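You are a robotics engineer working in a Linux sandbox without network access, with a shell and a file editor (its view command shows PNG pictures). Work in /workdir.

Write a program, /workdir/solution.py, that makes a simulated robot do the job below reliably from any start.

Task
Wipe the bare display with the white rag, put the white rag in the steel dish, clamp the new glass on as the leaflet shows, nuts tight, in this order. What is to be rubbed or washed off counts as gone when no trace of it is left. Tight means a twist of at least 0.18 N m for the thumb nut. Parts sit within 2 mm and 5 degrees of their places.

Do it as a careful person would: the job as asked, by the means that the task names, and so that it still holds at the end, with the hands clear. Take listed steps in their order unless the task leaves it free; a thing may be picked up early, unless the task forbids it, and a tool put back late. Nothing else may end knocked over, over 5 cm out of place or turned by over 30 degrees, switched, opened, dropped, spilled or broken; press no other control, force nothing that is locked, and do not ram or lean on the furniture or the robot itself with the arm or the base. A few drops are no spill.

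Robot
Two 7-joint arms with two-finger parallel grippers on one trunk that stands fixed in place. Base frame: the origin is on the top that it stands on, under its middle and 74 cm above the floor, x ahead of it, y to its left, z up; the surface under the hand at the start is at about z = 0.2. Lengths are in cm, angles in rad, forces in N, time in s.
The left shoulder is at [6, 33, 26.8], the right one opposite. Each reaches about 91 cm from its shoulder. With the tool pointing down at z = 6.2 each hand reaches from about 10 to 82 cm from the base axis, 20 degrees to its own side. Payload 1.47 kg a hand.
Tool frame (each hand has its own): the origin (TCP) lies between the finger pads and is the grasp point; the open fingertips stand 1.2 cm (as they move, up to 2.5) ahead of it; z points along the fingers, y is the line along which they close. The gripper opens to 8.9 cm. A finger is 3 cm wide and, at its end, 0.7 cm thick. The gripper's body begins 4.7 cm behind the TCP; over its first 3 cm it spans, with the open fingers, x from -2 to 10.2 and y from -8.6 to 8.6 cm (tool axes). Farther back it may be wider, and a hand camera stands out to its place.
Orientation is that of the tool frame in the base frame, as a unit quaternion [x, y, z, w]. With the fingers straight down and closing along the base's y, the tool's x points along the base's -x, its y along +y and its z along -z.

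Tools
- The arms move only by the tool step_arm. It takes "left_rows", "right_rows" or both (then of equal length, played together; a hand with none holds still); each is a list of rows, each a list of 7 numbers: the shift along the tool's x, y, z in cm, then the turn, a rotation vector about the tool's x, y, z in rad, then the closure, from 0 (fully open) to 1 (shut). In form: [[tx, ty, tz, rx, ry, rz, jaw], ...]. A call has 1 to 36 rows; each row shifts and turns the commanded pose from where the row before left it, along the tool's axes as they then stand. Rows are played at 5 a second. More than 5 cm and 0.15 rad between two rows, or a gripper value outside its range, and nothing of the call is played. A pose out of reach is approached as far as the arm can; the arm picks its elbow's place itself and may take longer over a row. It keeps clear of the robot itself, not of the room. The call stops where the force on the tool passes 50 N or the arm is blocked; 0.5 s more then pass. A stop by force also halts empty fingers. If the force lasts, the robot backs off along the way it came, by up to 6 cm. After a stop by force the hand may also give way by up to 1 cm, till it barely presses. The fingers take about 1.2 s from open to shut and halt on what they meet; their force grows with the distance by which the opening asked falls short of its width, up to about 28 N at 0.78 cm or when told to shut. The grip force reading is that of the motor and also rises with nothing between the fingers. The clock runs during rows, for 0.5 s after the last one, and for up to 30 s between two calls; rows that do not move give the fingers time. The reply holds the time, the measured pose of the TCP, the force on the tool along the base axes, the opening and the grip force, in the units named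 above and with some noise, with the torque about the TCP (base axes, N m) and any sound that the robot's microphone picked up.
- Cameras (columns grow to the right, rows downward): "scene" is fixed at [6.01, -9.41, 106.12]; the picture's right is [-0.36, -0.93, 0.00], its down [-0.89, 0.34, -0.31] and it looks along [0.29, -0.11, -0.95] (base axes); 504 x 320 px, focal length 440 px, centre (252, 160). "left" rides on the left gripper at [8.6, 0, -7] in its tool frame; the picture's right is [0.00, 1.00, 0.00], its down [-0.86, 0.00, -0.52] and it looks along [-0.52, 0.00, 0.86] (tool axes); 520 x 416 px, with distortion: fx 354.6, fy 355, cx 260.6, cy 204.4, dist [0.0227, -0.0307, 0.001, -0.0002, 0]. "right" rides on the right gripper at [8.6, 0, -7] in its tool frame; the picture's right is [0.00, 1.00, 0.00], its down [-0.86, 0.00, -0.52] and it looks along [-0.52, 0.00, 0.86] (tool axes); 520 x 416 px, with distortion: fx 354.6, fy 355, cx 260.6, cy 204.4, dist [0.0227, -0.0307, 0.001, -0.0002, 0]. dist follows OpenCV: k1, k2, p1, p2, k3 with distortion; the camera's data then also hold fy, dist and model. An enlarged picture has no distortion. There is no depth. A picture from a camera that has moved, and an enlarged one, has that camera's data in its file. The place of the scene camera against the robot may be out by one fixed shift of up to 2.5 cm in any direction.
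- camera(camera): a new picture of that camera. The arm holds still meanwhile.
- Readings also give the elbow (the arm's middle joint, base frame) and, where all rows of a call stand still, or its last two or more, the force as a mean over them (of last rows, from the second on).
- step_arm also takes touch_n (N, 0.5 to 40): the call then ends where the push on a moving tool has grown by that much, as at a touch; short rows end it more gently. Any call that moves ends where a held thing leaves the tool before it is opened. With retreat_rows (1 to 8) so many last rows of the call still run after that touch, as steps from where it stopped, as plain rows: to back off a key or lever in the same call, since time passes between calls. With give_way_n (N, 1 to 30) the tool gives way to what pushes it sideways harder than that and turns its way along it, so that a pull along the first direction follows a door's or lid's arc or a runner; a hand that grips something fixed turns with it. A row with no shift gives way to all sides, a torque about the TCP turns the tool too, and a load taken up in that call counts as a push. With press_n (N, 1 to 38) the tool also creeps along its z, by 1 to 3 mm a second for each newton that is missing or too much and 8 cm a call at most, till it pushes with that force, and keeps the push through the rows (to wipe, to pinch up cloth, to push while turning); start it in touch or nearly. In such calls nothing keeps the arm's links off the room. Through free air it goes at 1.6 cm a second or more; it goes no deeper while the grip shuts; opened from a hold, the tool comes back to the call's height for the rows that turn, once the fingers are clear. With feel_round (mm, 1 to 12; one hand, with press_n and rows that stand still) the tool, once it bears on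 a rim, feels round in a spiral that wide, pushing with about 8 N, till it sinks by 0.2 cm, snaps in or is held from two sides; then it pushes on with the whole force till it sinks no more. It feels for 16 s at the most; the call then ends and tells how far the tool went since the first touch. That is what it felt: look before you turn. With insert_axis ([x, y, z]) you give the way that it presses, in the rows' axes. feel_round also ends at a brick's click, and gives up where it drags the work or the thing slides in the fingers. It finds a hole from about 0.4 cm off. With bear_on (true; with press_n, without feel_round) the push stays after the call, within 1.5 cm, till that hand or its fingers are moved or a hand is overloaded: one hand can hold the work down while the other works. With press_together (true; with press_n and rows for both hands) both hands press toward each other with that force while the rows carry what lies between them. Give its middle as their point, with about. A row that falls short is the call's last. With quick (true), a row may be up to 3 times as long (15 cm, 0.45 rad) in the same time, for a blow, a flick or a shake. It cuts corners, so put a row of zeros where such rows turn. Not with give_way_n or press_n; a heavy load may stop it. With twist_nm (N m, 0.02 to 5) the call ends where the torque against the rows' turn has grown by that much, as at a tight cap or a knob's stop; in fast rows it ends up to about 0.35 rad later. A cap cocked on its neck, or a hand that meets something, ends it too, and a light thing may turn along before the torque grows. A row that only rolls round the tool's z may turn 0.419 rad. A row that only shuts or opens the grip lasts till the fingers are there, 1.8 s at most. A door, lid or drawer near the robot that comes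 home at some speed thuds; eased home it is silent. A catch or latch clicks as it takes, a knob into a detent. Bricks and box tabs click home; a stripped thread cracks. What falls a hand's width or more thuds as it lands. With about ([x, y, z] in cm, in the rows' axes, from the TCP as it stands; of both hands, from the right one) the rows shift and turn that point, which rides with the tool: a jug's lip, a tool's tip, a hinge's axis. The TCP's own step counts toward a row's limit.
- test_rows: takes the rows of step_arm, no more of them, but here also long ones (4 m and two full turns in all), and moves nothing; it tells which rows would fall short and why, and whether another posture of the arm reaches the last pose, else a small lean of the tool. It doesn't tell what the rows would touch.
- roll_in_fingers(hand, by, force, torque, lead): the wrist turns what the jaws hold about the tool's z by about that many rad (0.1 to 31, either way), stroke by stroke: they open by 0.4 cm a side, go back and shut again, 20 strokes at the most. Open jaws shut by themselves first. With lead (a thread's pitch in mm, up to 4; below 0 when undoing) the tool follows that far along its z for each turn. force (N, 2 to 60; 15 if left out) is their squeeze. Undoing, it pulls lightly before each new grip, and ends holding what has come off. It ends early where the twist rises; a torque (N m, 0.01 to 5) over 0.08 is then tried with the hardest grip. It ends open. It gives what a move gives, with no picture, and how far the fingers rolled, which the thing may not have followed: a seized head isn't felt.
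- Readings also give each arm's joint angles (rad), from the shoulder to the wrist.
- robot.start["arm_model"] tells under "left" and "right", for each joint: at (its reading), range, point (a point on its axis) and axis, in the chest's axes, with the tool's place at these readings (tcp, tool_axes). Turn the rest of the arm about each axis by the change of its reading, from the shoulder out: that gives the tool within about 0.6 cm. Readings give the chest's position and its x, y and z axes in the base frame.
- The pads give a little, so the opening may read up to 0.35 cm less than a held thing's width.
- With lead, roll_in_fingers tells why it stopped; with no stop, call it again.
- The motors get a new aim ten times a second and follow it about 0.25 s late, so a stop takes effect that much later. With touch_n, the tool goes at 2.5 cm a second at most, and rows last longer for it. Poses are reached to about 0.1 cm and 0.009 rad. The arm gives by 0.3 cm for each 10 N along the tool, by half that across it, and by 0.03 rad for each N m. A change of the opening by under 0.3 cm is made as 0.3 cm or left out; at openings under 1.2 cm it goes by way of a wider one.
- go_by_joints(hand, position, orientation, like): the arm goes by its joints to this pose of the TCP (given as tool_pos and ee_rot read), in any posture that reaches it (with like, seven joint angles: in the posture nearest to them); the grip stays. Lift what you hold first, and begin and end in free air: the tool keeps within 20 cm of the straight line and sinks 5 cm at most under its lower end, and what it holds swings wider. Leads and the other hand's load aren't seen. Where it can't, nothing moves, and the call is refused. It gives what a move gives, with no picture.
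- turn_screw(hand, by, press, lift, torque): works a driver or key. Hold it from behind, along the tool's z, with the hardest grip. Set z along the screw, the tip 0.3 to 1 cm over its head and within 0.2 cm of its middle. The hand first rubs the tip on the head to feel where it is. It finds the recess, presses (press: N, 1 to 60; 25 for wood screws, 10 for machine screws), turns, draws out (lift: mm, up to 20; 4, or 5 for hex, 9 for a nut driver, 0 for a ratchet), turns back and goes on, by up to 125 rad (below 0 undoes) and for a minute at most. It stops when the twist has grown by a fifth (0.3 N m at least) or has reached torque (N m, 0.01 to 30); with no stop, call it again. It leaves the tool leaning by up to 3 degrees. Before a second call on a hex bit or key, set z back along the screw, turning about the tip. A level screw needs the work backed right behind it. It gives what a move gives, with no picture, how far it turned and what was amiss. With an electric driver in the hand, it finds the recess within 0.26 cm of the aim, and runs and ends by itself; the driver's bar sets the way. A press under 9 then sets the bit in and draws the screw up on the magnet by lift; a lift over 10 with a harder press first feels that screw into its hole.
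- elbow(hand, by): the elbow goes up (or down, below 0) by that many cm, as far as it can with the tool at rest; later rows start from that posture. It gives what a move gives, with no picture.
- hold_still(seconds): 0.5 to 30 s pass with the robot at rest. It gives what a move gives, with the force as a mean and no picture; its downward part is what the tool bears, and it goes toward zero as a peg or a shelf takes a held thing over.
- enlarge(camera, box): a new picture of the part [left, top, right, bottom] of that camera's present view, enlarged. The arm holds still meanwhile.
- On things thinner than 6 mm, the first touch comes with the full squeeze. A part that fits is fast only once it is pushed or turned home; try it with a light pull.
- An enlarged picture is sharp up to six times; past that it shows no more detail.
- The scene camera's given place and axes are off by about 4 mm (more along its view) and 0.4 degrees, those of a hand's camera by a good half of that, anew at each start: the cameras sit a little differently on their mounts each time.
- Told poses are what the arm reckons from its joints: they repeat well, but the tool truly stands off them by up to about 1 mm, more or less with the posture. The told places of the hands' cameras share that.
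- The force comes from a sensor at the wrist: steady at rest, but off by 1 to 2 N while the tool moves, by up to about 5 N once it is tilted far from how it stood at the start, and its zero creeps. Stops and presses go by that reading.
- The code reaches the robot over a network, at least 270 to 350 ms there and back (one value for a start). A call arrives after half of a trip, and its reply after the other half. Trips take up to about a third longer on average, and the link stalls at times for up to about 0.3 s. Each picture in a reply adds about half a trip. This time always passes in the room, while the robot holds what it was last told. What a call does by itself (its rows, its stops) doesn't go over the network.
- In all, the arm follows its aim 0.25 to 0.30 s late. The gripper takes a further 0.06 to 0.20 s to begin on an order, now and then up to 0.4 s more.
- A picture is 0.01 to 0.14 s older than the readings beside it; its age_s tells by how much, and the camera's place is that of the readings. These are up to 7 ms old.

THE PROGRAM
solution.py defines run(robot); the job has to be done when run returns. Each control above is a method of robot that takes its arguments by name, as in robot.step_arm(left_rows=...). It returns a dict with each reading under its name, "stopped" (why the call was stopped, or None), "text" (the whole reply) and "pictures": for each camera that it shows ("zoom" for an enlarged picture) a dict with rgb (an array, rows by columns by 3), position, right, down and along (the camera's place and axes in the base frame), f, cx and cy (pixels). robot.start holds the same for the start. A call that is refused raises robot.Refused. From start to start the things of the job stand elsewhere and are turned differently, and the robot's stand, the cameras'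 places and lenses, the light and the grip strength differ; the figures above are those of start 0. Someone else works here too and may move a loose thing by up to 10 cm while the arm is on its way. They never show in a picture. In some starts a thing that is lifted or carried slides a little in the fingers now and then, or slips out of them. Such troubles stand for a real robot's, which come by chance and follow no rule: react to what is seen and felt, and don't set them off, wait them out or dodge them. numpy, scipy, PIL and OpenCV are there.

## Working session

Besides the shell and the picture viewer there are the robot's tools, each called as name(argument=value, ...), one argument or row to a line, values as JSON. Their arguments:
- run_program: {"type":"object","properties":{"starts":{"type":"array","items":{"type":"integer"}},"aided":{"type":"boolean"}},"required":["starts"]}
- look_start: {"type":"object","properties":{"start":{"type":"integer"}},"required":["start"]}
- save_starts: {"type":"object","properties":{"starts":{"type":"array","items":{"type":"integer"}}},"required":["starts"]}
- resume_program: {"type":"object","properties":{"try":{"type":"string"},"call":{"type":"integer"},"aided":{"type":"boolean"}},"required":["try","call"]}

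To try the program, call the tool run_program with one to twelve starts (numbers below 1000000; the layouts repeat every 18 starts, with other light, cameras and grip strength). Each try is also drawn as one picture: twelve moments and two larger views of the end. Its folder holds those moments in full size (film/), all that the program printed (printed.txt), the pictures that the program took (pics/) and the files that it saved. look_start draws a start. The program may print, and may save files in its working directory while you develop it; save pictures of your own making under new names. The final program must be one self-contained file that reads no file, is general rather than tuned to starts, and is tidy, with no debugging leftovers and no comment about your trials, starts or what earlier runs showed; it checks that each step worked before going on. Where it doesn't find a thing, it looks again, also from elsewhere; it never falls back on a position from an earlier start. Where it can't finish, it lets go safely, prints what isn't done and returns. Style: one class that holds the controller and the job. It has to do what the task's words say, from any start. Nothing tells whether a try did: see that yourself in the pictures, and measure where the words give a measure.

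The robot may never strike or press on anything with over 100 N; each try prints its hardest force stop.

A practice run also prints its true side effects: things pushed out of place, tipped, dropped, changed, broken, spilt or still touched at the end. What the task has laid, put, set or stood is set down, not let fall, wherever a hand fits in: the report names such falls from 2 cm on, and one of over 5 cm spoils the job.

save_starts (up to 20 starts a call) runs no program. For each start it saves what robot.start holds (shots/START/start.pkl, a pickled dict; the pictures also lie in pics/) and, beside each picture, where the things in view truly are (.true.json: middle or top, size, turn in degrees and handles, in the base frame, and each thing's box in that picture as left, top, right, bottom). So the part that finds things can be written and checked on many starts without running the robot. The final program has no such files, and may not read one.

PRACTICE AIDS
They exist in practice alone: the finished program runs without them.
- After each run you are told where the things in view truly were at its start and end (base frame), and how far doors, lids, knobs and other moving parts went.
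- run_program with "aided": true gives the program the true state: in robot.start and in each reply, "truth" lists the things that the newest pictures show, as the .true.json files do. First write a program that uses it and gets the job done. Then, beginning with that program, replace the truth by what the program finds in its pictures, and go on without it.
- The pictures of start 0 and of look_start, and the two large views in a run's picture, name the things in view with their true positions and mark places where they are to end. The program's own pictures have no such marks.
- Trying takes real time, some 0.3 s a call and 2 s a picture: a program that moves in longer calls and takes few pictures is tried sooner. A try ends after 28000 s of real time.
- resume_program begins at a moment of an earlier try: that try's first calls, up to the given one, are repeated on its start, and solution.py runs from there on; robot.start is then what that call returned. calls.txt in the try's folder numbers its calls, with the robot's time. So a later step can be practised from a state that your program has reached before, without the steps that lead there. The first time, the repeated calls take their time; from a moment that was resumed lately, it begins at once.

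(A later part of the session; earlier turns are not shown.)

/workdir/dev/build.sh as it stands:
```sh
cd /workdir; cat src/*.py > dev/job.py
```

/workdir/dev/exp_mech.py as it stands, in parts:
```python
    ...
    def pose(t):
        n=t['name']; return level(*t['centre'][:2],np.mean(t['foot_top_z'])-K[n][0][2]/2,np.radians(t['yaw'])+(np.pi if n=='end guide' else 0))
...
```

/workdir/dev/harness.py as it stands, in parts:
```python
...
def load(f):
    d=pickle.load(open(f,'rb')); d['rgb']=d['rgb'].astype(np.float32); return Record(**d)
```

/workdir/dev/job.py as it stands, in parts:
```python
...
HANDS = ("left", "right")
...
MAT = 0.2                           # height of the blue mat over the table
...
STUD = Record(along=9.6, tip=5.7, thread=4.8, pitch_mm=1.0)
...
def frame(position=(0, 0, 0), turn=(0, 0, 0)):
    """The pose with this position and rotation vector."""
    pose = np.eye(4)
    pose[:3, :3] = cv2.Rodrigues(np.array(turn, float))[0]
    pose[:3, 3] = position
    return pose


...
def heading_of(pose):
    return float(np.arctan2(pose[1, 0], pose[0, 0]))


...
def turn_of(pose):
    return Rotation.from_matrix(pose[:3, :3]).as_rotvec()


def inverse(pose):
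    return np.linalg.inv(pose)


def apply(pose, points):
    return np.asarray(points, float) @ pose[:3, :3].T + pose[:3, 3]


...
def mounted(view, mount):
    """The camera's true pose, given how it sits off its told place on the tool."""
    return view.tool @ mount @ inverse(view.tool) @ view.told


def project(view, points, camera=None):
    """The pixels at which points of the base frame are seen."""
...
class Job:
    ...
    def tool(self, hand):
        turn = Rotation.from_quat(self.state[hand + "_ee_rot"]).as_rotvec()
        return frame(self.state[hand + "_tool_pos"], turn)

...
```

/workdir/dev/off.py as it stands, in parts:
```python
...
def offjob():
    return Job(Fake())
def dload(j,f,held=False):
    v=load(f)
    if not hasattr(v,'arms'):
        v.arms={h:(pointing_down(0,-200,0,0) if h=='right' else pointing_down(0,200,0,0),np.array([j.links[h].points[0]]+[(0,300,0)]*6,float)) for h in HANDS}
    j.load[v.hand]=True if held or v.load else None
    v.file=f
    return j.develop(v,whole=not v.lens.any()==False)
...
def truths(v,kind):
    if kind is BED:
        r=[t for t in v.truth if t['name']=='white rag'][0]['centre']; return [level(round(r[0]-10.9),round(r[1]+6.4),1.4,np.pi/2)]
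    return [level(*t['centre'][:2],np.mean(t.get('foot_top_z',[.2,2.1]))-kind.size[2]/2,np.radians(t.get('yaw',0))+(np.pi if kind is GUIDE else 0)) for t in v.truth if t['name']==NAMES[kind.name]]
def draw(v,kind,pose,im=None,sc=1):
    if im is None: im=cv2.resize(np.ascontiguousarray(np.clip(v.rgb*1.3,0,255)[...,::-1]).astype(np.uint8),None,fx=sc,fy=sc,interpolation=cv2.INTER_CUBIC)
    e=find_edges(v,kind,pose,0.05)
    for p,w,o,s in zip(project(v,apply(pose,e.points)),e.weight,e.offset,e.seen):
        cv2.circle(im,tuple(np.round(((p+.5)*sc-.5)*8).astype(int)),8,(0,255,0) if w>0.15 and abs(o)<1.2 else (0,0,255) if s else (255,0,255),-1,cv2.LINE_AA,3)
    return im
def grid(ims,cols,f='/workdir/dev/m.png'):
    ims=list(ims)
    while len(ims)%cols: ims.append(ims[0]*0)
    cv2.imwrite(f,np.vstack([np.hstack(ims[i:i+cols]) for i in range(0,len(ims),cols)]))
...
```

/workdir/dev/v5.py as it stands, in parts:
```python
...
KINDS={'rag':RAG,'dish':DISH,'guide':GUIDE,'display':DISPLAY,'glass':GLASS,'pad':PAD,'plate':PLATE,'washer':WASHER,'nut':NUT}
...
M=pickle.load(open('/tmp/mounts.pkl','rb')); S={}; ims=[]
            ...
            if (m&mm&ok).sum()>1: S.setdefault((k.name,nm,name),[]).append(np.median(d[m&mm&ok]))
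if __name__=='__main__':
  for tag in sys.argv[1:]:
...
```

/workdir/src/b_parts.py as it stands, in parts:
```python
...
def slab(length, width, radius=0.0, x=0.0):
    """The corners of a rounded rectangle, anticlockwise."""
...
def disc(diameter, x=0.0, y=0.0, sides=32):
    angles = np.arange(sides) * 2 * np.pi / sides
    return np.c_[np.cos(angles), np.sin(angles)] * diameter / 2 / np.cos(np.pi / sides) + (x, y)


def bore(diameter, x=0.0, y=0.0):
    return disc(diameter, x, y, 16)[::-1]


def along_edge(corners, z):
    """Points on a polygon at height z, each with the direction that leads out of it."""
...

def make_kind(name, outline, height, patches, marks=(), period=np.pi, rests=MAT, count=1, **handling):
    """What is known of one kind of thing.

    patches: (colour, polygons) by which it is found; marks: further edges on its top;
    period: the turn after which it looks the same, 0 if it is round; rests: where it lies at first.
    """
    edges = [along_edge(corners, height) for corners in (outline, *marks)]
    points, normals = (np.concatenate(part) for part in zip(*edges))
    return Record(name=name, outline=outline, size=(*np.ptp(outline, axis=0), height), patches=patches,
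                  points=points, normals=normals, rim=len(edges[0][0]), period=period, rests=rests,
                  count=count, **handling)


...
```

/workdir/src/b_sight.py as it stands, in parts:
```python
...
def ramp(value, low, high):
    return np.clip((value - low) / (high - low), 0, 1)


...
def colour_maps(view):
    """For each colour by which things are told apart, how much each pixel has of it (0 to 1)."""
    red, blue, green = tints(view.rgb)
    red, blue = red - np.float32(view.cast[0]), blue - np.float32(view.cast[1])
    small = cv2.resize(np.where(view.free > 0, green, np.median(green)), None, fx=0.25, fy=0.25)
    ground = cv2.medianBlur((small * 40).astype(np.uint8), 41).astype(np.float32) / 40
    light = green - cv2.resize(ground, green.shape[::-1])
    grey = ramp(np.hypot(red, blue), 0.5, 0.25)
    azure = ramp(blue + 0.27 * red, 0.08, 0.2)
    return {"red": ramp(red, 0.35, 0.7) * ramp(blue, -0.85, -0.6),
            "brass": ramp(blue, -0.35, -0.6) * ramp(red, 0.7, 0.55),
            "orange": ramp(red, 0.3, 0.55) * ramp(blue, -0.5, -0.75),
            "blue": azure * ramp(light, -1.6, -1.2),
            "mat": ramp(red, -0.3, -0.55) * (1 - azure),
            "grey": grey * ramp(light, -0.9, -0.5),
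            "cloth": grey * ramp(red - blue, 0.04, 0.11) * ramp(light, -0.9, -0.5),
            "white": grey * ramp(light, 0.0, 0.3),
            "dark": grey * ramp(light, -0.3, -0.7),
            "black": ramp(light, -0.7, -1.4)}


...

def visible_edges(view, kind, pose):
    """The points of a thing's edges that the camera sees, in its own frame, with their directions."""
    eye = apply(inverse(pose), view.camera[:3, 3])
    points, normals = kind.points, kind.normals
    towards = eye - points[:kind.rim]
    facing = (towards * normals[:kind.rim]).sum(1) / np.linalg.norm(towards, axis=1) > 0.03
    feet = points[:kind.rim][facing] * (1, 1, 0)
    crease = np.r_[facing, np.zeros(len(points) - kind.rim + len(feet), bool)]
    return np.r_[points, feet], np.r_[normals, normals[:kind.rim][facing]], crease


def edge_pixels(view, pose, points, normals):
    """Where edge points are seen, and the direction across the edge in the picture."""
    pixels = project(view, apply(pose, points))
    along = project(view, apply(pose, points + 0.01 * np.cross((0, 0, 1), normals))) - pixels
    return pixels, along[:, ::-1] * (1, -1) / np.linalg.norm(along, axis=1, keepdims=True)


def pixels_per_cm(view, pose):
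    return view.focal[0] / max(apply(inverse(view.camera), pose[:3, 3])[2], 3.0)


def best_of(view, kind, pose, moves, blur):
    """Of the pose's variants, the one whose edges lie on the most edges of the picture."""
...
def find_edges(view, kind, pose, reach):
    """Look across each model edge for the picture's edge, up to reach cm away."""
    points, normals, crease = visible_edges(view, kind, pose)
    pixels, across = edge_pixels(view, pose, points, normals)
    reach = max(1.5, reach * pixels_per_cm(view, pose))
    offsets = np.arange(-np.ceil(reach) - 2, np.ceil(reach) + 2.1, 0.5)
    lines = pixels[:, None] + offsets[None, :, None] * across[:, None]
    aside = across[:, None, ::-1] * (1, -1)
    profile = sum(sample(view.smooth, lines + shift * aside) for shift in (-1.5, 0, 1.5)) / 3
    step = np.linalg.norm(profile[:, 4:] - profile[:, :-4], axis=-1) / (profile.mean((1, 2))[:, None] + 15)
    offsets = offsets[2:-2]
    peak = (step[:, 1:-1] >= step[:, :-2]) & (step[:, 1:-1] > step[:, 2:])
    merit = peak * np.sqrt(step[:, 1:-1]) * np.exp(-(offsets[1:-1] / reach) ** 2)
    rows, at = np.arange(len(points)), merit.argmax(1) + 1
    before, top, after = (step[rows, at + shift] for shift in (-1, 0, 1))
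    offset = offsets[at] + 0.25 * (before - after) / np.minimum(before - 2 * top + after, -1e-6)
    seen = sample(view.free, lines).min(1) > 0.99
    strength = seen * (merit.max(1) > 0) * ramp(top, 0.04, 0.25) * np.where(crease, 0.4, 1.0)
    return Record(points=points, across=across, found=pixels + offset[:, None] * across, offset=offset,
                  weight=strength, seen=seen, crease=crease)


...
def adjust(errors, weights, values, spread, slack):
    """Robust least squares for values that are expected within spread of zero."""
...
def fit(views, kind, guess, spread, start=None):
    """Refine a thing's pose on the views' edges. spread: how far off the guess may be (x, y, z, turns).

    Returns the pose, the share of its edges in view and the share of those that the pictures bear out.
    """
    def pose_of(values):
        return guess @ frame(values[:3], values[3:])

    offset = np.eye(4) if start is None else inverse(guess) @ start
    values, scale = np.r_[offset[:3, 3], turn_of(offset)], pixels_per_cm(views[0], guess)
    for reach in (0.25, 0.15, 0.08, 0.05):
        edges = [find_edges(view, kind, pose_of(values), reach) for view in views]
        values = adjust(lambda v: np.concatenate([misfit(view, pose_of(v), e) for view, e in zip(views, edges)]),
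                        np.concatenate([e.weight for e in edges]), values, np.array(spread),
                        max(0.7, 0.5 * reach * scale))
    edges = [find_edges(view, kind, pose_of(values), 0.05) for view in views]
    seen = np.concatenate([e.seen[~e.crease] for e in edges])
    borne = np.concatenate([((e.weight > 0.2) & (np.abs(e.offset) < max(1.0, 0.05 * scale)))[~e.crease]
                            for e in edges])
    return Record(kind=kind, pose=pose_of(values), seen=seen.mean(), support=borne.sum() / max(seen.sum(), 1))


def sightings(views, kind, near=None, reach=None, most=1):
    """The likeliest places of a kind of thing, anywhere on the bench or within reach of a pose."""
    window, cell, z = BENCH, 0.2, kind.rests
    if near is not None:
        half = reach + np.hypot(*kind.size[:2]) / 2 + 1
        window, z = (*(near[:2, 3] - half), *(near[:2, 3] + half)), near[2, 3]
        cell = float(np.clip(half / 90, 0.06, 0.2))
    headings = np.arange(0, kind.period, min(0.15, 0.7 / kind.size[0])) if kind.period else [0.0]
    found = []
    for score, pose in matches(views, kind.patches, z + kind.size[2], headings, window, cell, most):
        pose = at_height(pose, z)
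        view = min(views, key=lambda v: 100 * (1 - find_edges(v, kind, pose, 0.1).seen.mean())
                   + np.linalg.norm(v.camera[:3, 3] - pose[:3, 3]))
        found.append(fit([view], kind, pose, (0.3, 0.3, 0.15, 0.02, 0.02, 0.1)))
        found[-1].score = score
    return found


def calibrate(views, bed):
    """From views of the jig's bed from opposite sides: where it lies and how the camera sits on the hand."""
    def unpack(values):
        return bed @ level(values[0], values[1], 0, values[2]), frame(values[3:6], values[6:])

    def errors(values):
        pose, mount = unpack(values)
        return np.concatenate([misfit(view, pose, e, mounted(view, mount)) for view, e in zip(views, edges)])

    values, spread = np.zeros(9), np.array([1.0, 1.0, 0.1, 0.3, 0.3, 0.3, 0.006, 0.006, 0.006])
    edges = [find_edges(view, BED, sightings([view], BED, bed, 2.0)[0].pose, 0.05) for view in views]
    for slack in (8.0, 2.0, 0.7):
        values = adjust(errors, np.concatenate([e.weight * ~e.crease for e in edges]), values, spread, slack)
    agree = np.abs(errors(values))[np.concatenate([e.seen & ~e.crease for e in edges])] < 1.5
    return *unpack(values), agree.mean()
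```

View /workdir/dev/m.png

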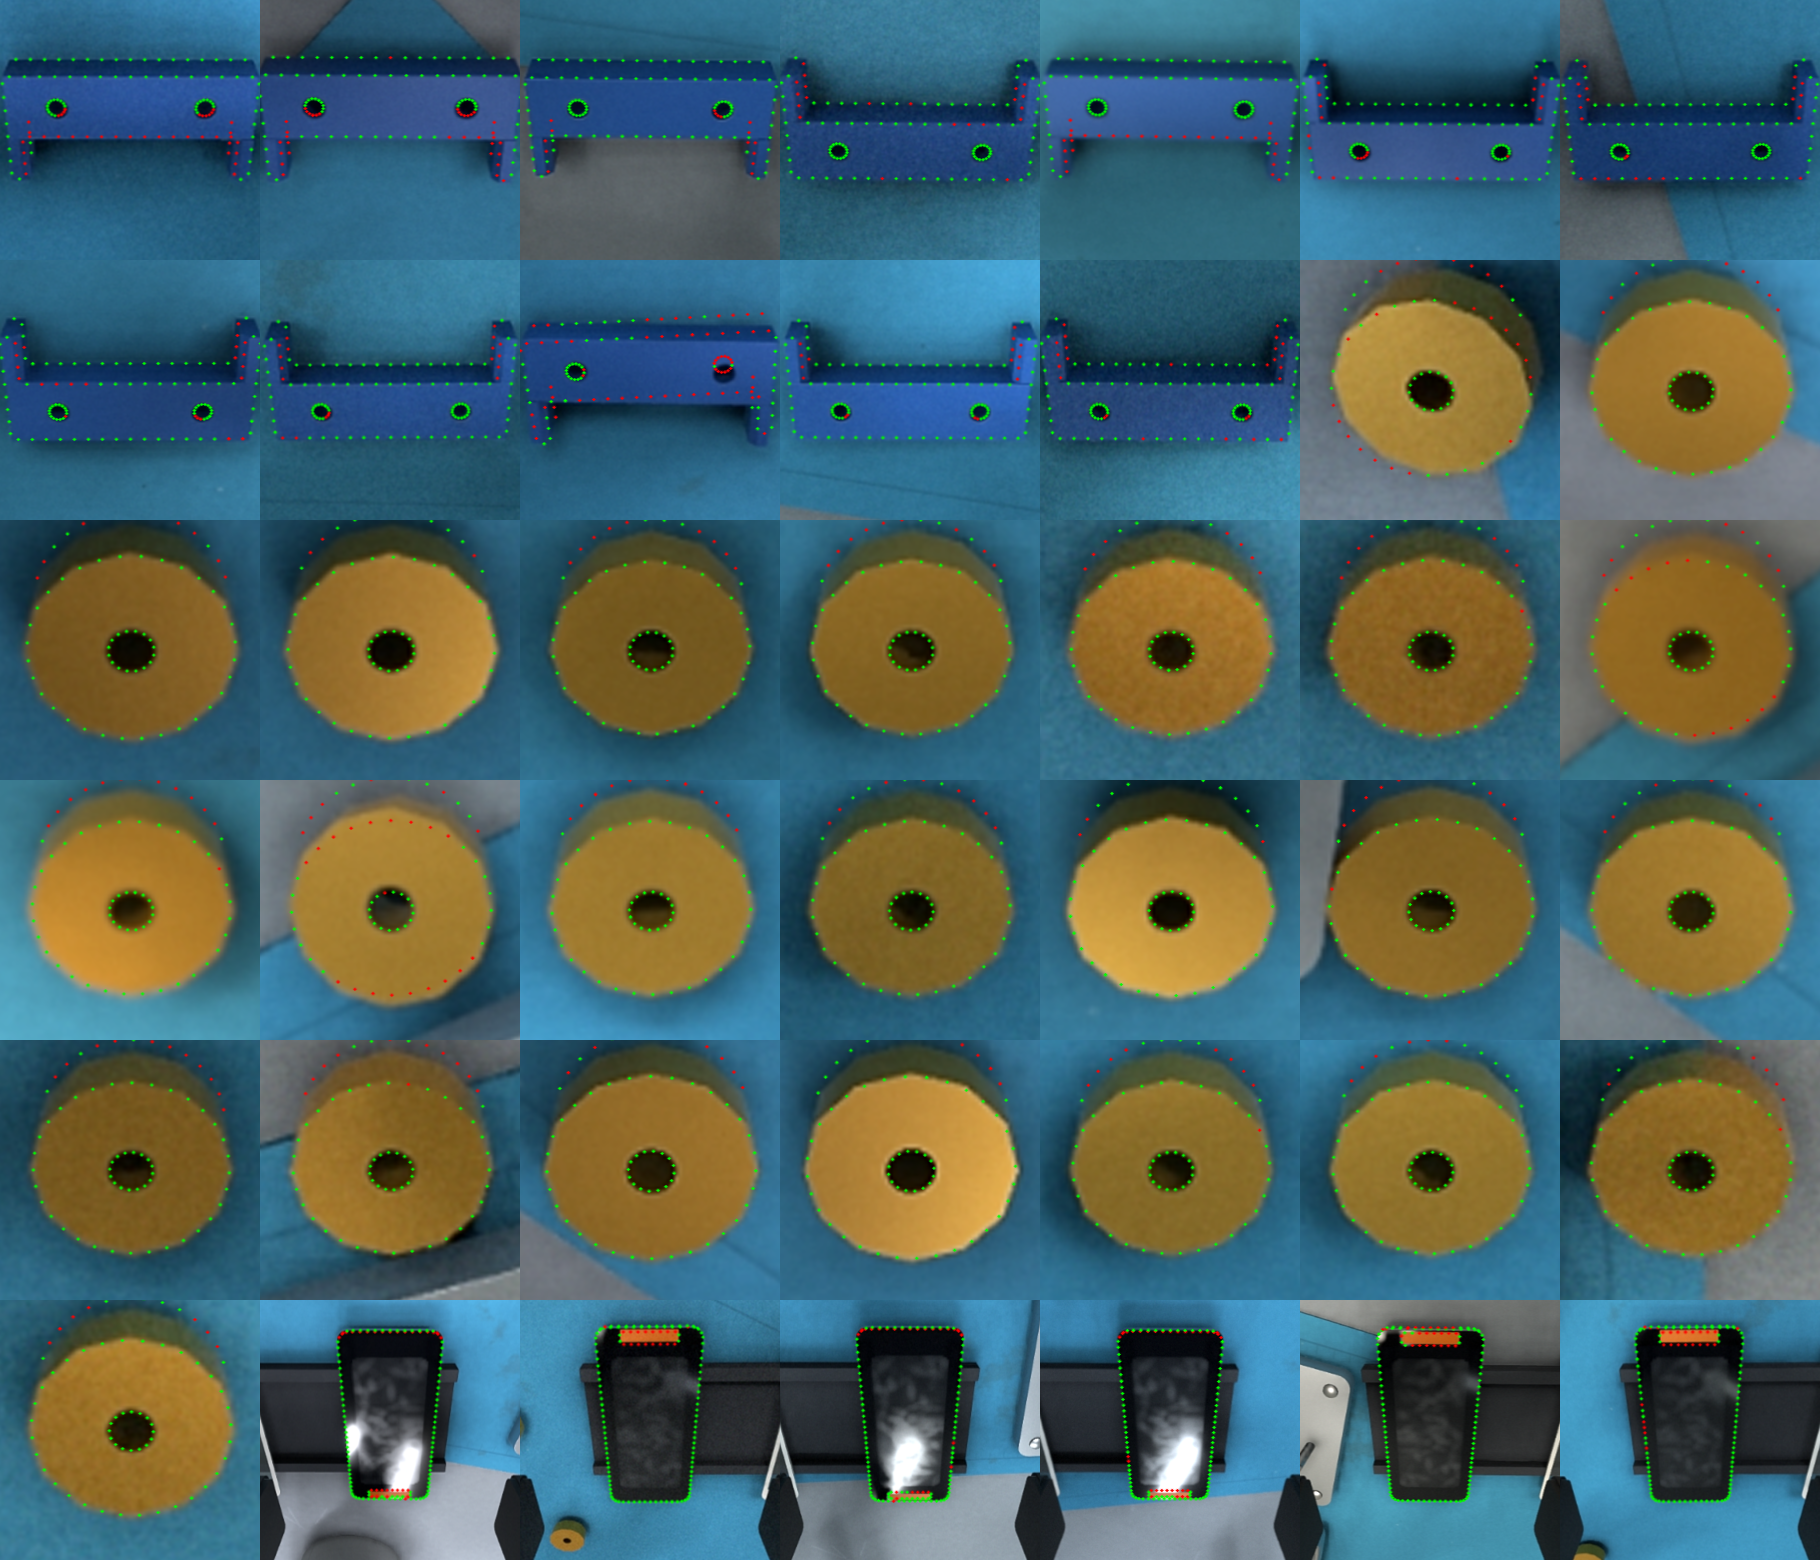

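```bash
cd /workdir && python3 - <<'E'
s=open('src/b_sight.py').read()
s=s.replace("""    light = green - cv2.resize(ground, green.shape[::-1])
""","""    light = green - cv2.resize(ground, green.shape[::-1])
    span = int(np.clip(2.5 * view.focal[0] / view.camera[2, 3], 15, 70)) | 1
    shade = green - cv2.resize(cv2.morphologyEx(small, cv2.MORPH_CLOSE, np.ones((span, span))), green.shape[::-1])
""")
s=s.replace('''"dark": grey * ramp(light, -0.3, -0.7)''','''"dark": grey * ramp(shade, -0.35, -0.75)''').replace('''"black": ramp(light, -0.7, -1.4)''','''"black": ramp(shade, -0.8, -1.5)''')
a=s.index("def visible_edges"); b=s.index("def edge_pixels")
s=s[:a]+'''def visible_edges(view, kind, pose):
    """The points of a thing's edges that the camera sees, in its own frame, with their directions.

    Where a side shows, its foot is the outline and its top a crease, which is fainter.
    """
    points, normals = kind.points.copy(), kind.normals
    towards = apply(inverse(pose), view.camera[:3, 3]) - points
    lean = (towards * normals).sum(1) / np.linalg.norm(towards, axis=1)
    side = lean * kind.wall * pixels_per_cm(view, pose) * (np.arange(len(points)) < kind.rim)
    crease = side > 2.5
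    points[(side > 0) & ~crease, 2] -= kind.wall
    feet = points[crease] - (0, 0, kind.wall)
    return np.r_[points, feet], np.r_[normals, normals[crease]], np.r_[crease, np.zeros(len(feet), bool)]


'''+s[b:]
s=s.replace("""    step = np.linalg.norm(profile[:, 4:] - profile[:, :-4], axis=-1) / (profile.mean((1, 2))[:, None] + 15)
""","""    step = np.linalg.norm((profile[:, 4:] - profile[:, :-4]) @ kind.channels, axis=-1)
    step /= profile.mean((1, 2))[:, None] + 15
""")
s=s.replace("min(0.15, 0.7 / kind.size[0])","0.5 / max(kind.size)")
s=s.replace("np.concatenate([e.weight * ~e.crease for e in edges]), values","np.concatenate([e.weight for e in edges]), values").replace("[e.seen & ~e.crease for e in edges])] < 1.5","[e.seen for e in edges])] < 1.5")
open('src/b_sight.py','w').write(s)
s=open('src/b_parts.py').read()
s=s[:s.index("def make_kind")]+'''def make_kind(name, colour, outline, height, marks=(), **more):
    """What is known of one kind of thing.

    marks: further edges on its top; patches: the colours and shapes by which it is found;
    wall: how far down its sides reach; channels: the mixes of red, green and blue that show its edges;
    period: the turn after which it looks the same, 0 if it is round; rests: the height at which it lies.
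    """
    edges = [along_edge(corners, height) for corners in (outline, *marks)]
    points, normals = (np.concatenate(part) for part in zip(*edges))
    kind = Record(name=name, outline=outline, size=(*np.ptp(outline, axis=0), height), points=points,
                  normals=normals, rim=len(edges[0][0]), patches=[(colour, [outline, *marks])], wall=height,
                  channels=np.eye(3), period=np.pi, rests=MAT, count=1)
    vars(kind).update(more)
    return kind


PHONE = slab(12.4, 5.7, 0.6)
TAB = slab(0.6, 3.04, x=-5.77)
FORK = np.array([(-1.62, -3.4), (1.62, -3.4), (1.62, -2.92), (0.26, -2.92),
                 (0.26, 2.92), (1.62, 2.92), (1.62, 3.4), (-1.62, 3.4)])

BED = make_kind("bed", "red", slab(11.2, 4.6), 0.4, rests=1.4, wall=0.0, channels=np.array([[1.0], [-1], [0]]))
RAG = make_kind("rag", "cloth", slab(4.6, 5.0, 1.0), 1.9)
DISH = make_kind("dish", "grey", slab(12.5, 10.0, 1.3), 2.2)
GUIDE = make_kind("end guide", "blue", FORK, 1.2, [bore(0.55, -0.7, y) for y in (-2, 2)], period=2 * np.pi)
DISPLAY = make_kind("display", "black", PHONE, 0.3, [TAB], period=2 * np.pi, rests=1.3,
                    patches=[("black", [PHONE]), ("orange", [TAB])])
GLASS = make_kind("glass", "white", PHONE, 0.2, [slab(10.4, 5.08)[::-1]], rests=1.3)
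PAD = make_kind("pad", "red", slab(12.2, 5.5, 0.6), 0.72)
PLATE = make_kind("plate", "dark", slab(22.0, 5.0), 0.8, [bore(0.75, x) for x in (-STUD.along, STUD.along)])
WASHER = make_kind("washer", "white", disc(2.0), 0.5, [bore(0.67)], period=0, count=2)
NUT = make_kind("nut", "brass", disc(2.75), 1.4, [bore(0.62)], period=0, count=2, wall=1.0)
'''
open('src/b_parts.py','w').write(s)
s=open('dev/v5.py').read()
s=s.replace("if __name__","""    m=mark&ok
    if m.sum()>8 and k in(GUIDE,PLATE): S.setdefault((k.name,'markshift','x'),[]).append(2*np.mean(d[m]*nor[m,0]*(np.sign(pts[m,0]) if k is PLATE else 1)))
if __name__""")
open('dev/v5.py','w').write(s)
E
sh dev/build.sh; python3 dev/v3.py; rm -f /tmp/mounts.pkl; python3 dev/v5.py display plate glass guide nut washer pad
```

```text
017_start13 left 2 [ 0.034 -0.085] 0.12 [ 0.186 -0.031 -0.011] [ 0.012  0.099 -0.002] 1.00
017_start13 right 4 [-0.086  0.005] -0.35 [-0.156 -0.126 -0.135] [ 0.138  0.121 -0.007] 1.00
/017_start7 left 4 [-0.045  0.007] 0.00 [-0.214 -0.097  0.053] [-0.069  0.098  0.007] 1.00
/017_start7 right 4 [ 0.006 -0.074] -0.11 [-0.426  0.028  0.34 ] [ 0.049 -0.021 -0.009] 1.00
/018_start0 left 4 [0.102 0.047] 0.08 [-0.107  0.043 -0.036] [-0.066  0.437  0.016] 1.00
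/018_start0 right 4 [-0.113 -0.016] -0.13 [ 0.087  0.043 -0.346] [ 0.066 -0.033 -0.01 ] 1.00
/018_start1 left 4 [0.051 0.013] 0.03 [ 0.123  0.065 -0.07 ] [-0.086  0.131  0.003] 1.00
/018_start1 right 4 [-0.044 -0.071] 0.05 [0.08  0.152 0.001] [ 0.062 -0.059 -0.002] 1.00
018_start12 left 4 [-0.054 -0.033] -0.17 [-0.016  0.153 -0.019] [ 0.211 -0.057 -0.015] 1.00
018_start12 right 4 [-0.065  0.131] -0.65 [ 0.248  0.056 -0.224] [ 0.185 -0.01  -0.021] 0.93
018_start14 left 4 [0.043 0.012] 0.32 [-0.111 -0.033  0.156] [-0.059 -0.007  0.006] 1.00
018_start14 right 4 [-0.008 -0.102] 0.16 [ 0.16  -0.325 -0.146] [ 0.232 -0.134 -0.02 ] 1.00
018_start15 left 4 [-0.023  0.01 ] 0.05 [-0.057 -0.104  0.16 ] [-0.328  0.037  0.016] 1.00
018_start15 right 4 [ 0.009 -0.095] 0.16 [-0.046 -0.02  -0.246] [ 0.087  0.143 -0.   ] 1.00
018_start17 left 4 [0.094 0.042] -0.16 [-0.078 -0.066 -0.095] [ 0.264  0.215 -0.041] 1.00
018_start17 right 4 [ 0.1   -0.091] 0.21 [-0.052 -0.053  0.281] [-0.067  0.145  0.017] 1.00
/018_start2 left 4 [ 0.08  -0.062] 0.40 [-0.197  0.063  0.492] [ 0.065 -0.186 -0.009] 0.93
/018_start2 right 4 [-0.101  0.036] 0.38 [ 0.38   0.224 -0.341] [ 0.026 -0.003 -0.009] 1.00
/018_start5 left 4 [-0.044 -0.001] 0.34 [-0.18  -0.027  0.573] [-0.052 -0.233  0.007] 0.83
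/018_start5 right 4 [ 0.111 -0.097] -0.06 [-0.033  0.014 -0.134] [ 0.233 -0.085 -0.027] 1.00
/018_start6 left 4 [-0.048  0.076] 0.02 [-0.097  0.073  0.018] [ 0.115  0.035 -0.022] 1.00
/018_start6 right 4 [ 0.109 -0.028] -0.22 [ 0.211 -0.065 -0.402] [-0.07   0.082 -0.009] 1.00
/018_start8 left 4 [-0.044  0.008] 0.00 [-0.079  0.09  -0.015] [-0.086  0.054  0.009] 1.00
/018_start8 right 4 [ 0.081 -0.124] -0.15 [-0.019  0.347 -0.175] [ 0.018 -0.095 -0.017] 1.00
('end', 'top', 10) 48 0.015 0.013
('end', 'top', 20) 46 -0.007 0.007
('side', 'top', 10) 48 -0.002 0.003
('side', 'top', 20) 46 -0.012 0.004
display 12 
 mean [-0.061  0.07   0.041 14.329  0.471  0.867  1.   ] 
 min  [-0.176 -0.064  0.005 -8.639  0.25   0.302  1.   ] 
 max  [  0.073   0.908   0.091 179.623   0.809   0.974   1.   ]
plate 10 
 mean [ 0.055 -0.019 -0.013 -0.063  0.864  0.952  1.   ] 
 min  [-0.147 -0.145 -0.07  -0.479  0.476  0.899  1.   ] 
 max  [0.314 0.162 0.029 0.209 0.946 0.976 1.   ]
glass 12 
 mean [0.024 0.    0.003 0.078 0.905 0.966 1.   ] 
 min  [-0.082 -0.09  -0.042 -0.497  0.832  0.92   1.   ] 
 max  [0.108 0.08  0.051 0.7   0.97  1.    1.   ]
guide 12 
 mean [-0.02  -0.06   0.001 -0.252  0.865  0.939  1.   ] 
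 min  [-0.111 -0.184 -0.045 -0.833  0.828  0.894  1.   ] 
 max  [0.126 0.089 0.047 0.293 0.903 1.    1.   ]
nut 24 
 mean [ 0.006 -0.03   0.01   0.     0.963  0.912  1.   ] 
 min  [-0.126 -0.22  -0.109  0.     0.947  0.521  1.   ] 
 max  [0.338 0.112 0.036 0.    0.98  1.    1.   ]
washer 24 
 mean [-0.039 -0.062 -0.018  0.     0.974  0.873  1.   ] 
 min  [-0.2   -0.224 -0.175  0.     0.873  0.729  1.   ] 
 max  [0.107 0.037 0.016 0.    0.997 0.917 1.   ]
pad 12 
 mean [ 0.021 -0.018 -0.048 -0.039  0.966  0.996  1.   ] 
 min  [-0.117 -0.157 -0.095 -0.552  0.952  0.989  1.   ] 
 max  [ 0.226  0.078 -0.007  0.618  0.984  1.     1.   ]
display foot +x 8 -0.004 0.002 | display foot -x 4 0.002 0.005 | display foot corner 12 0.037 0.042 | display mark +x 11 -0.004 0.023 | display mark -x 12 0.009 0.029 | display mark y 11 0.010 0.016 | display top +x 4 0.004 0.005 | display top -x 8 -0.003 0.016 | display top corner 12 -0.003 0.015 | display top y 12 -0.003 0.003 | end guide crease +x 7 -0.004 0.006 | end guide crease -x 5 0.009 0.021 | end guide foot +x 7 -0.014 0.004 | end guide foot -x 5 -0.000 0.008 | end guide in +x 12 -0.004 0.011 | end guide in y 12 0.067 0.007 | end guide mark corner 12 -0.003 0.005 | end guide markshift x 12 0.010 0.007 | end guide top +x 5 -0.008 0.027 | end guide top -x 7 -0.005 0.007 | end guide top y 12 0.000 0.006 | glass foot +x 3 -0.014 0.003 | glass foot -x 9 -0.018 0.006 | glass foot corner 12 0.000 0.002 | glass mark +x 12 -0.010 0.015 | glass mark -x 12 0.015 0.016 | glass mark y 12 0.001 0.005 | glass top +x 9 0.007 0.007 | glass top -x 3 0.016 0.007 | glass top corner 12 0.007 0.006 | glass top y 12 0.003 0.004 | nut crease all 24 0.013 0.020 | nut mark all 24 -0.003 0.007 | nut top all 24 -0.011 0.013 | pad crease +x 2 0.015 0.000 | pad crease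 -x 10 0.017 0.009 | pad foot +x 2 -0.008 0.004 | pad foot -x 10 -0.005 0.003 | pad foot corner 12 -0.008 0.017 | pad top +x 10 0.001 0.005 | pad top -x 2 -0.006 0.003 | pad top corner 12 -0.005 0.005 | pad top y 12 0.002 0.001 | plate foot +x 7 0.002 0.004 | plate foot -x 3 -0.004 0.001 | plate mark corner 10 0.007 0.010 | plate markshift x 10 0.021 0.010 | plate top +x 3 0.003 0.004 | plate top -x 7 0.008 0.010 | plate top y 10 -0.003 0.005 | washer crease all 24 0.005 0.017 | washer foot all 24 -0.008 0.030 | washer mark all 24 0.003 0.008 | washer top all 24 0.002 0.007 | 
```

```bash
cd /workdir && python3 - <<'E'
s=open('src/b_sight.py').read()
s=s.replace("""    for slack in (8.0, 2.0, 0.7):
        values = adjust(errors, np.concatenate([e.weight for e in edges]), values, spread, slack)
""","""    for slack in (20.0, 6.0, 2.0, 0.7):
        values = adjust(errors, np.concatenate([e.weight for e in edges]), values, spread, slack)
        for view in views:
            view.camera = mounted(view, unpack(values)[1])
        edges = [find_edges(view, BED, unpack(values)[0], min(0.4, slack / 10)) for view in views]
""")
s=s.replace('''def sightings(views, kind, near=None, reach=None, most=1):
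    """The likeliest places of a kind of thing, anywhere on the bench or within reach of a pose."""''','''def sightings(views, kind, near=None, reach=None, most=1, any_turn=True):
    """The likeliest places of a kind of thing, anywhere on the bench or within reach of a pose."""''')
s=s.replace("""    headings = np.arange(0, kind.period, 0.5 / max(kind.size)) if kind.period else [0.0]
""","""    step = 0.5 / max(kind.size)
    if not kind.period:
        headings = [0.0]
    else:
        headings = np.arange(0, kind.period, step) if any_turn else heading_of(near) + np.arange(-3, 4) * step
""")
s=s.replace("sightings([view], BED, bed, 2.0)","sightings([view], BED, bed, 2.0, any_turn=False)")
s=s.replace('''def calibrate(views''','''def held_pose(view, kind, expected):
    """How a thing sits between the fingers, where it may have slid or tipped."""
    about = frame((*apply(inverse(expected), view.tool[:3, 3])[:2], kind.size[2] / 2))
    rolls = (0,) if kind.period else (-0.24, -0.12, 0, 0.12, 0.24)
    pitches = np.arange(-5, 6) * min(0.06, 0.3 / kind.size[0])
    moves = [frame((x, 0, z)) @ about @ frame(turn=(roll, pitch, 0)) @ inverse(about)
             for x in np.arange(-1, 1.01, 0.1) for z in (-0.4, -0.2, 0, 0.2) for pitch in pitches for roll in rolls]
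    spread = (0.5, 0.15, 0.15, 0.02 if kind.period else 0.1, 0.1, 0.02)
    found = [fit([view], kind, expected, spread, start) for start in (None, best_of(view, kind, expected, moves, 0.05))]
    return found[found[1].support > found[0].support + 0.03]


def calibrate(views''').replace("found[found[1].support > found[0].support + 0.03]","found[1] if found[1].support > found[0].support + 0.03 else found[0]")
open('src/b_sight.py','w').write(s)
s=open('src/b_parts.py').read()
s=s.replace("-0.7, y)","-0.69, y)").replace("2.92","2.88").replace("0.6), 0.72)","0.6), 0.75)").replace("bore(0.75","bore(0.74")
open('src/b_parts.py','w').write(s)
E
sh dev/build.sh; python3 dev/v3.py | grep -v '1.00$'; rm -f /tmp/mounts.pkl; cat > dev/v6.py <<'E'
from v5 import *
ims=[]
for tag in sys.argv[1:]:
  k=KINDS[tag]
  for n in (0,2,5):
    j=offjob(); j.mount={h:M[f'/workdir/runs/018_start{n}',h] for h in HANDS}
    for f in sorted(glob.glob(f'/workdir/runs/019_start{n}/v*_{tag}_held.pkl')+glob.glob(f'/workdir/runs/019_start{n}/v*_{tag}_over.pkl')):
        v=dload(j,f); G=v.load[1]
        if not k.period: G=G@frame(turn=(0,0,-heading_of(G)*np.sign(G[2,2])))
        ex=v.tool@G; t0=time.time(); s=held_pose(v,k,ex); d=inverse(ex)@s.pose
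        T=min(truths(v,k),key=lambda T:np.linalg.norm(T[:3,3]-ex[:3,3]))
        print(f[-34:],d[:3,3].round(2),np.degrees(turn_of(d)).round(1),'%.2f %.2f'%(s.support,s.seen),'vs truth',(ex[:3,:3].T@(s.pose[:3,3]-T[:3,3])).round(2),'%.1f'%(time.time()-t0))
        c=project(v,apply(s.pose,(0,0,k.size[2]))); sc=3 if not k.period else 1.1 if k is GUIDE else 0.75
        ims.append(cv2.getRectSubPix(draw(v,k,s.pose,sc=sc),(260,260),tuple(map(float,c*sc if sc>1 else (260*sc,250*sc)))))
grid(ims[:42],7)
E
python3 dev/v6.py guide washer nut display glass pad
```

```text
018_start12 right 4 [-0.065  0.093] -0.65 [ 0.198  0.054 -0.202] [ 0.177  0.029 -0.023] 0.93
('end', 'top', 10) 48 0.013 0.011
('end', 'top', 20) 46 -0.005 0.018
('side', 'top', 10) 48 -0.002 0.003
('side', 'top', 20) 46 -0.012 0.004
uns/019_start0/v006_guide_held.pkl [ 0.19 -0.17  0.07] [0.2 0.1 0. ] 0.89 1.00 vs truth [ 0.19 -0.1  -0.09] 0.1
uns/019_start0/v007_guide_over.pkl [0.19 0.11 0.07] [ 0.1  0.9 -0.2] 0.87 1.00 vs truth [ 0.11  0.14 -0.06] 0.1
uns/019_start2/v006_guide_held.pkl [ 0.05  0.08 -0.03] [ 0.4 -1.1  0.1] 0.98 1.00 vs truth [ 0.05  0.03 -0.04] 0.1
uns/019_start2/v007_guide_over.pkl [0.1  0.09 0.02] [ 0.4 -0.3  0.3] 0.95 1.00 vs truth [ 0.07  0.07 -0.03] 0.1
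uns/019_start5/v006_guide_held.pkl [ 0.03 -0.08  0.08] [ 0.  -1.1  0.1] 0.88 1.00 vs truth [ 0.05 -0.05  0.01] 0.1
uns/019_start5/v007_guide_over.pkl [-0.21 -0.1   0.09] [ 0.  -0.8  0.1] 0.99 1.00 vs truth [-0.11 -0.05  0.  ] 0.1
ns/019_start0/v031_washer_held.pkl [-0.3   0.05  0.01] [ 0.1  0.2 -0. ] 0.90 1.00 vs truth [-0.22  0.07  0.  ] 0.1
ns/019_start0/v032_washer_over.pkl [-0.2   0.09  0.04] [1.  0.5 0. ] 0.92 1.00 vs truth [-0.06  0.02  0.03] 0.1
ns/019_start0/v036_washer_held.pkl [-0.02  0.07 -0.03] [ 0.2 -0.   0. ] 0.88 1.00 vs truth [-0.07  0.13 -0.05] 0.1
ns/019_start0/v037_washer_over.pkl [-0.04  0.11 -0.03] [-0.5 -0.2  0. ] 0.77 1.00 vs truth [-0.07  0.11 -0.02] 0.1
ns/019_start2/v031_washer_held.pkl [ 0.01  0.08 -0.03] [-0.1  0.3  0. ] 0.96 1.00 vs truth [ 0.01  0.1  -0.01] 0.1
ns/019_start2/v032_washer_over.pkl [ 0.08  0.08 -0.01] [ 0.1  0.2 -0. ] 0.92 1.00 vs truth [ 0.02  0.1  -0.03] 0.1
ns/019_start2/v036_washer_held.pkl [ 0.06 -0.01 -0.01] [-0.4  0.5 -0. ] 0.81 1.00 vs truth [ 0.16 -0.07  0.  ] 0.1
ns/019_start2/v037_washer_over.pkl [-0.01  0.11  0.03] [-0.4  0.9 -0. ] 0.81 1.00 vs truth [-0.    0.09  0.01] 0.1
ns/019_start5/v031_washer_held.pkl [-0.03  0.13 -0.07] [ 0.5 -0.9  0. ] 1.00 1.00 vs truth [0.05 0.13 0.1 ] 0.1
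ns/019_start5/v032_washer_over.pkl [-0.05 -0.09 -0.01] [ 1.  -0.9 -0. ] 1.00 1.00 vs truth [-0.05 -0.11  0.12] 0.2
ns/019_start5/v036_washer_held.pkl [-0.2   0.01  0.01] [-0.5  0.6  0. ] 0.90 1.00 vs truth [-0.2   0.07  0.04] 0.1
ns/019_start5/v037_washer_over.pkl [-0.17 -0.1   0.03] [0.5 0.3 0. ] 0.79 1.00 vs truth [-0.13 -0.08  0.03] 0.1
/runs/019_start0/v041_nut_held.pkl [-0.14  0.06 -0.07] [-0.5  0.7 -0. ] 1.00 1.00 vs truth [-0.27  0.11 -0.05] 0.1
/runs/019_start0/v042_nut_over.pkl [-0.1  -0.03 -0.07] [ 0.   0.4 -0. ] 0.96 1.00 vs truth [-0.1  -0.11 -0.05] 0.1
/runs/019_start0/v049_nut_held.pkl [-0.1   0.06 -0.07] [-0.2 -0.4 -0. ] 0.77 1.00 vs truth [-0.09  0.07 -0.05] 0.1
/runs/019_start0/v050_nut_over.pkl [-0.2   0.08 -0.08] [-0.2 -0.3  0. ] 0.85 1.00 vs truth [-0.04  0.1   0.04] 0.1
/runs/019_start2/v041_nut_held.pkl [-0.22  0.03 -0.03] [-2.3  0.7 -0. ] 0.98 1.00 vs truth [-0.23  0.01 -0.15] 0.1
/runs/019_start2/v042_nut_over.pkl [-0.39 -0.09 -0.01] [-1.6  0.7  0. ] 0.96 1.00 vs truth [-0.26 -0.12 -0.11] 0.1
/runs/019_start2/v050_nut_held.pkl [-0.11  0.07 -0.09] [-0.4  0.5 -0. ] 1.00 1.00 vs truth [-0.1   0.05 -0.13] 0.2
/runs/019_start2/v051_nut_over.pkl [-0.13  0.08 -0.04] [-0.2  1.   0. ] 0.96 1.00 vs truth [-0.17  0.13 -0.13] 0.2
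/runs/019_start5/v041_nut_held.pkl [-0.31 -0.06 -0.06] [ 0.5  0.2 -0. ] 0.98 1.00 vs truth [-0.37 -0.06 -0.12] 0.1
/runs/019_start5/v042_nut_over.pkl [-0.31 -0.11 -0.02] [ 0.5  0.5 -0. ] 1.00 1.00 vs truth [-0.34 -0.13 -0.13] 0.2
/runs/019_start5/v049_nut_held.pkl [-0.22 -0.03 -0.07] [ 0.   0.7 -0. ] 0.98 1.00 vs truth [-0.23  0.01 -0.09] 0.1
/runs/019_start5/v050_nut_over.pkl [-0.07  0.06 -0.08] [-0.   0.7  0. ] 0.98 1.00 vs truth [-0.11  0.01 -0.02] 0.1
s/019_start0/v011_display_held.pkl [-0.04  0.02 -0.07] [-0.1 -0.  -0.1] 0.96 1.00 vs truth [-0.05  0.03 -0.02] 0.1
s/019_start0/v012_display_over.pkl [ 0.    0.07 -0.06] [-0.2  0.3 -0.1] 0.92 1.00 vs truth [-0.09  0.16  0.05] 0.1
s/019_start2/v011_display_held.pkl [-0.05 -0.07 -0.06] [-0.1 -0.2  0.5] 0.95 1.00 vs truth [-0.04 -0.    0.01] 0.1
s/019_start2/v012_display_over.pkl [-0.05  0.04 -0.07] [-0.1 -0.1  0.6] 0.91 1.00 vs truth [-0.11  0.1   0.01] 0.1
s/019_start5/v011_display_held.pkl [-0.13  0.03 -0.07] [-0.3 -0.2 -0.1] 0.97 1.00 vs truth [-0.13 -0.   -0.04] 0.1
s/019_start5/v012_display_over.pkl [-0.06 -0.04 -0.09] [-0.2  0.2 -0.1] 0.97 1.00 vs truth [ 0.03 -0.03  0.02] 0.1
uns/019_start0/v016_glass_held.pkl [-0.03  0.01  0.03] [ 0.2 -0.1  0. ] 0.93 1.00 vs truth [-0.02  0.03  0.03] 0.1
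uns/019_start0/v017_glass_over.pkl [-0.06 -0.06 -0.  ] [ 0.3 -0.1  0. ] 0.93 1.00 vs truth [ 0.02 -0.12 -0.04] 0.1
uns/019_start2/v016_glass_held.pkl [ 0.01 -0.05  0.04] [0.1 0.2 0.4] 0.91 1.00 vs truth [-0.01  0.04  0.02] 0.1
uns/019_start2/v017_glass_over.pkl [-0.13 -0.06  0.07] [0.3 0.3 0.4] 0.91 1.00 vs truth [-0.03 -0.05  0.06] 0.1
uns/019_start5/v016_glass_held.pkl [-0.06  0.02 -0.04] [-0.1 -0.2  0.2] 0.93 1.00 vs truth [-0.07  0.05  0.02] 0.1
uns/019_start5/v017_glass_over.pkl [ 0.01  0.07 -0.05] [-0.3 -0.1  0.2] 0.94 1.00 vs truth [-0.04  0.07  0.04] 0.1
/runs/019_start0/v021_pad_held.pkl [-0.2  -0.01 -0.19] [0.1 0.9 0.2] 0.81 1.00 vs truth [-0.21  0.01 -0.19] 0.1
/runs/019_start0/v022_pad_over.pkl [-0.11  0.06 -0.19] [-0.1  0.9  0.2] 0.82 1.00 vs truth [-0.19  0.08 -0.17] 0.1
/runs/019_start2/v021_pad_held.pkl [ 0.04 -0.07 -0.26] [ 0.3 -0.5  0.7] 0.84 1.00 vs truth [ 0.04 -0.04 -0.16] 0.1
/runs/019_start2/v022_pad_over.pkl [ 0.05 -0.01 -0.02] [-0.4 -0.8  0. ] 0.74 1.00 vs truth [ 0.06 -0.02  0.05] 0.1
/runs/019_start5/v021_pad_held.pkl [ 0.13  0.09 -0.14] [-0.3 -0.7 -1. ] 0.82 1.00 vs truth [ 0.2   0.06 -0.07] 0.1
/runs/019_start5/v022_pad_over.pkl [-0.02 -0.06 -0.07] [ 0.2 -1.5 -0.2] 0.76 1.00 vs truth [-0.02 -0.08 -0.07] 0.1
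```

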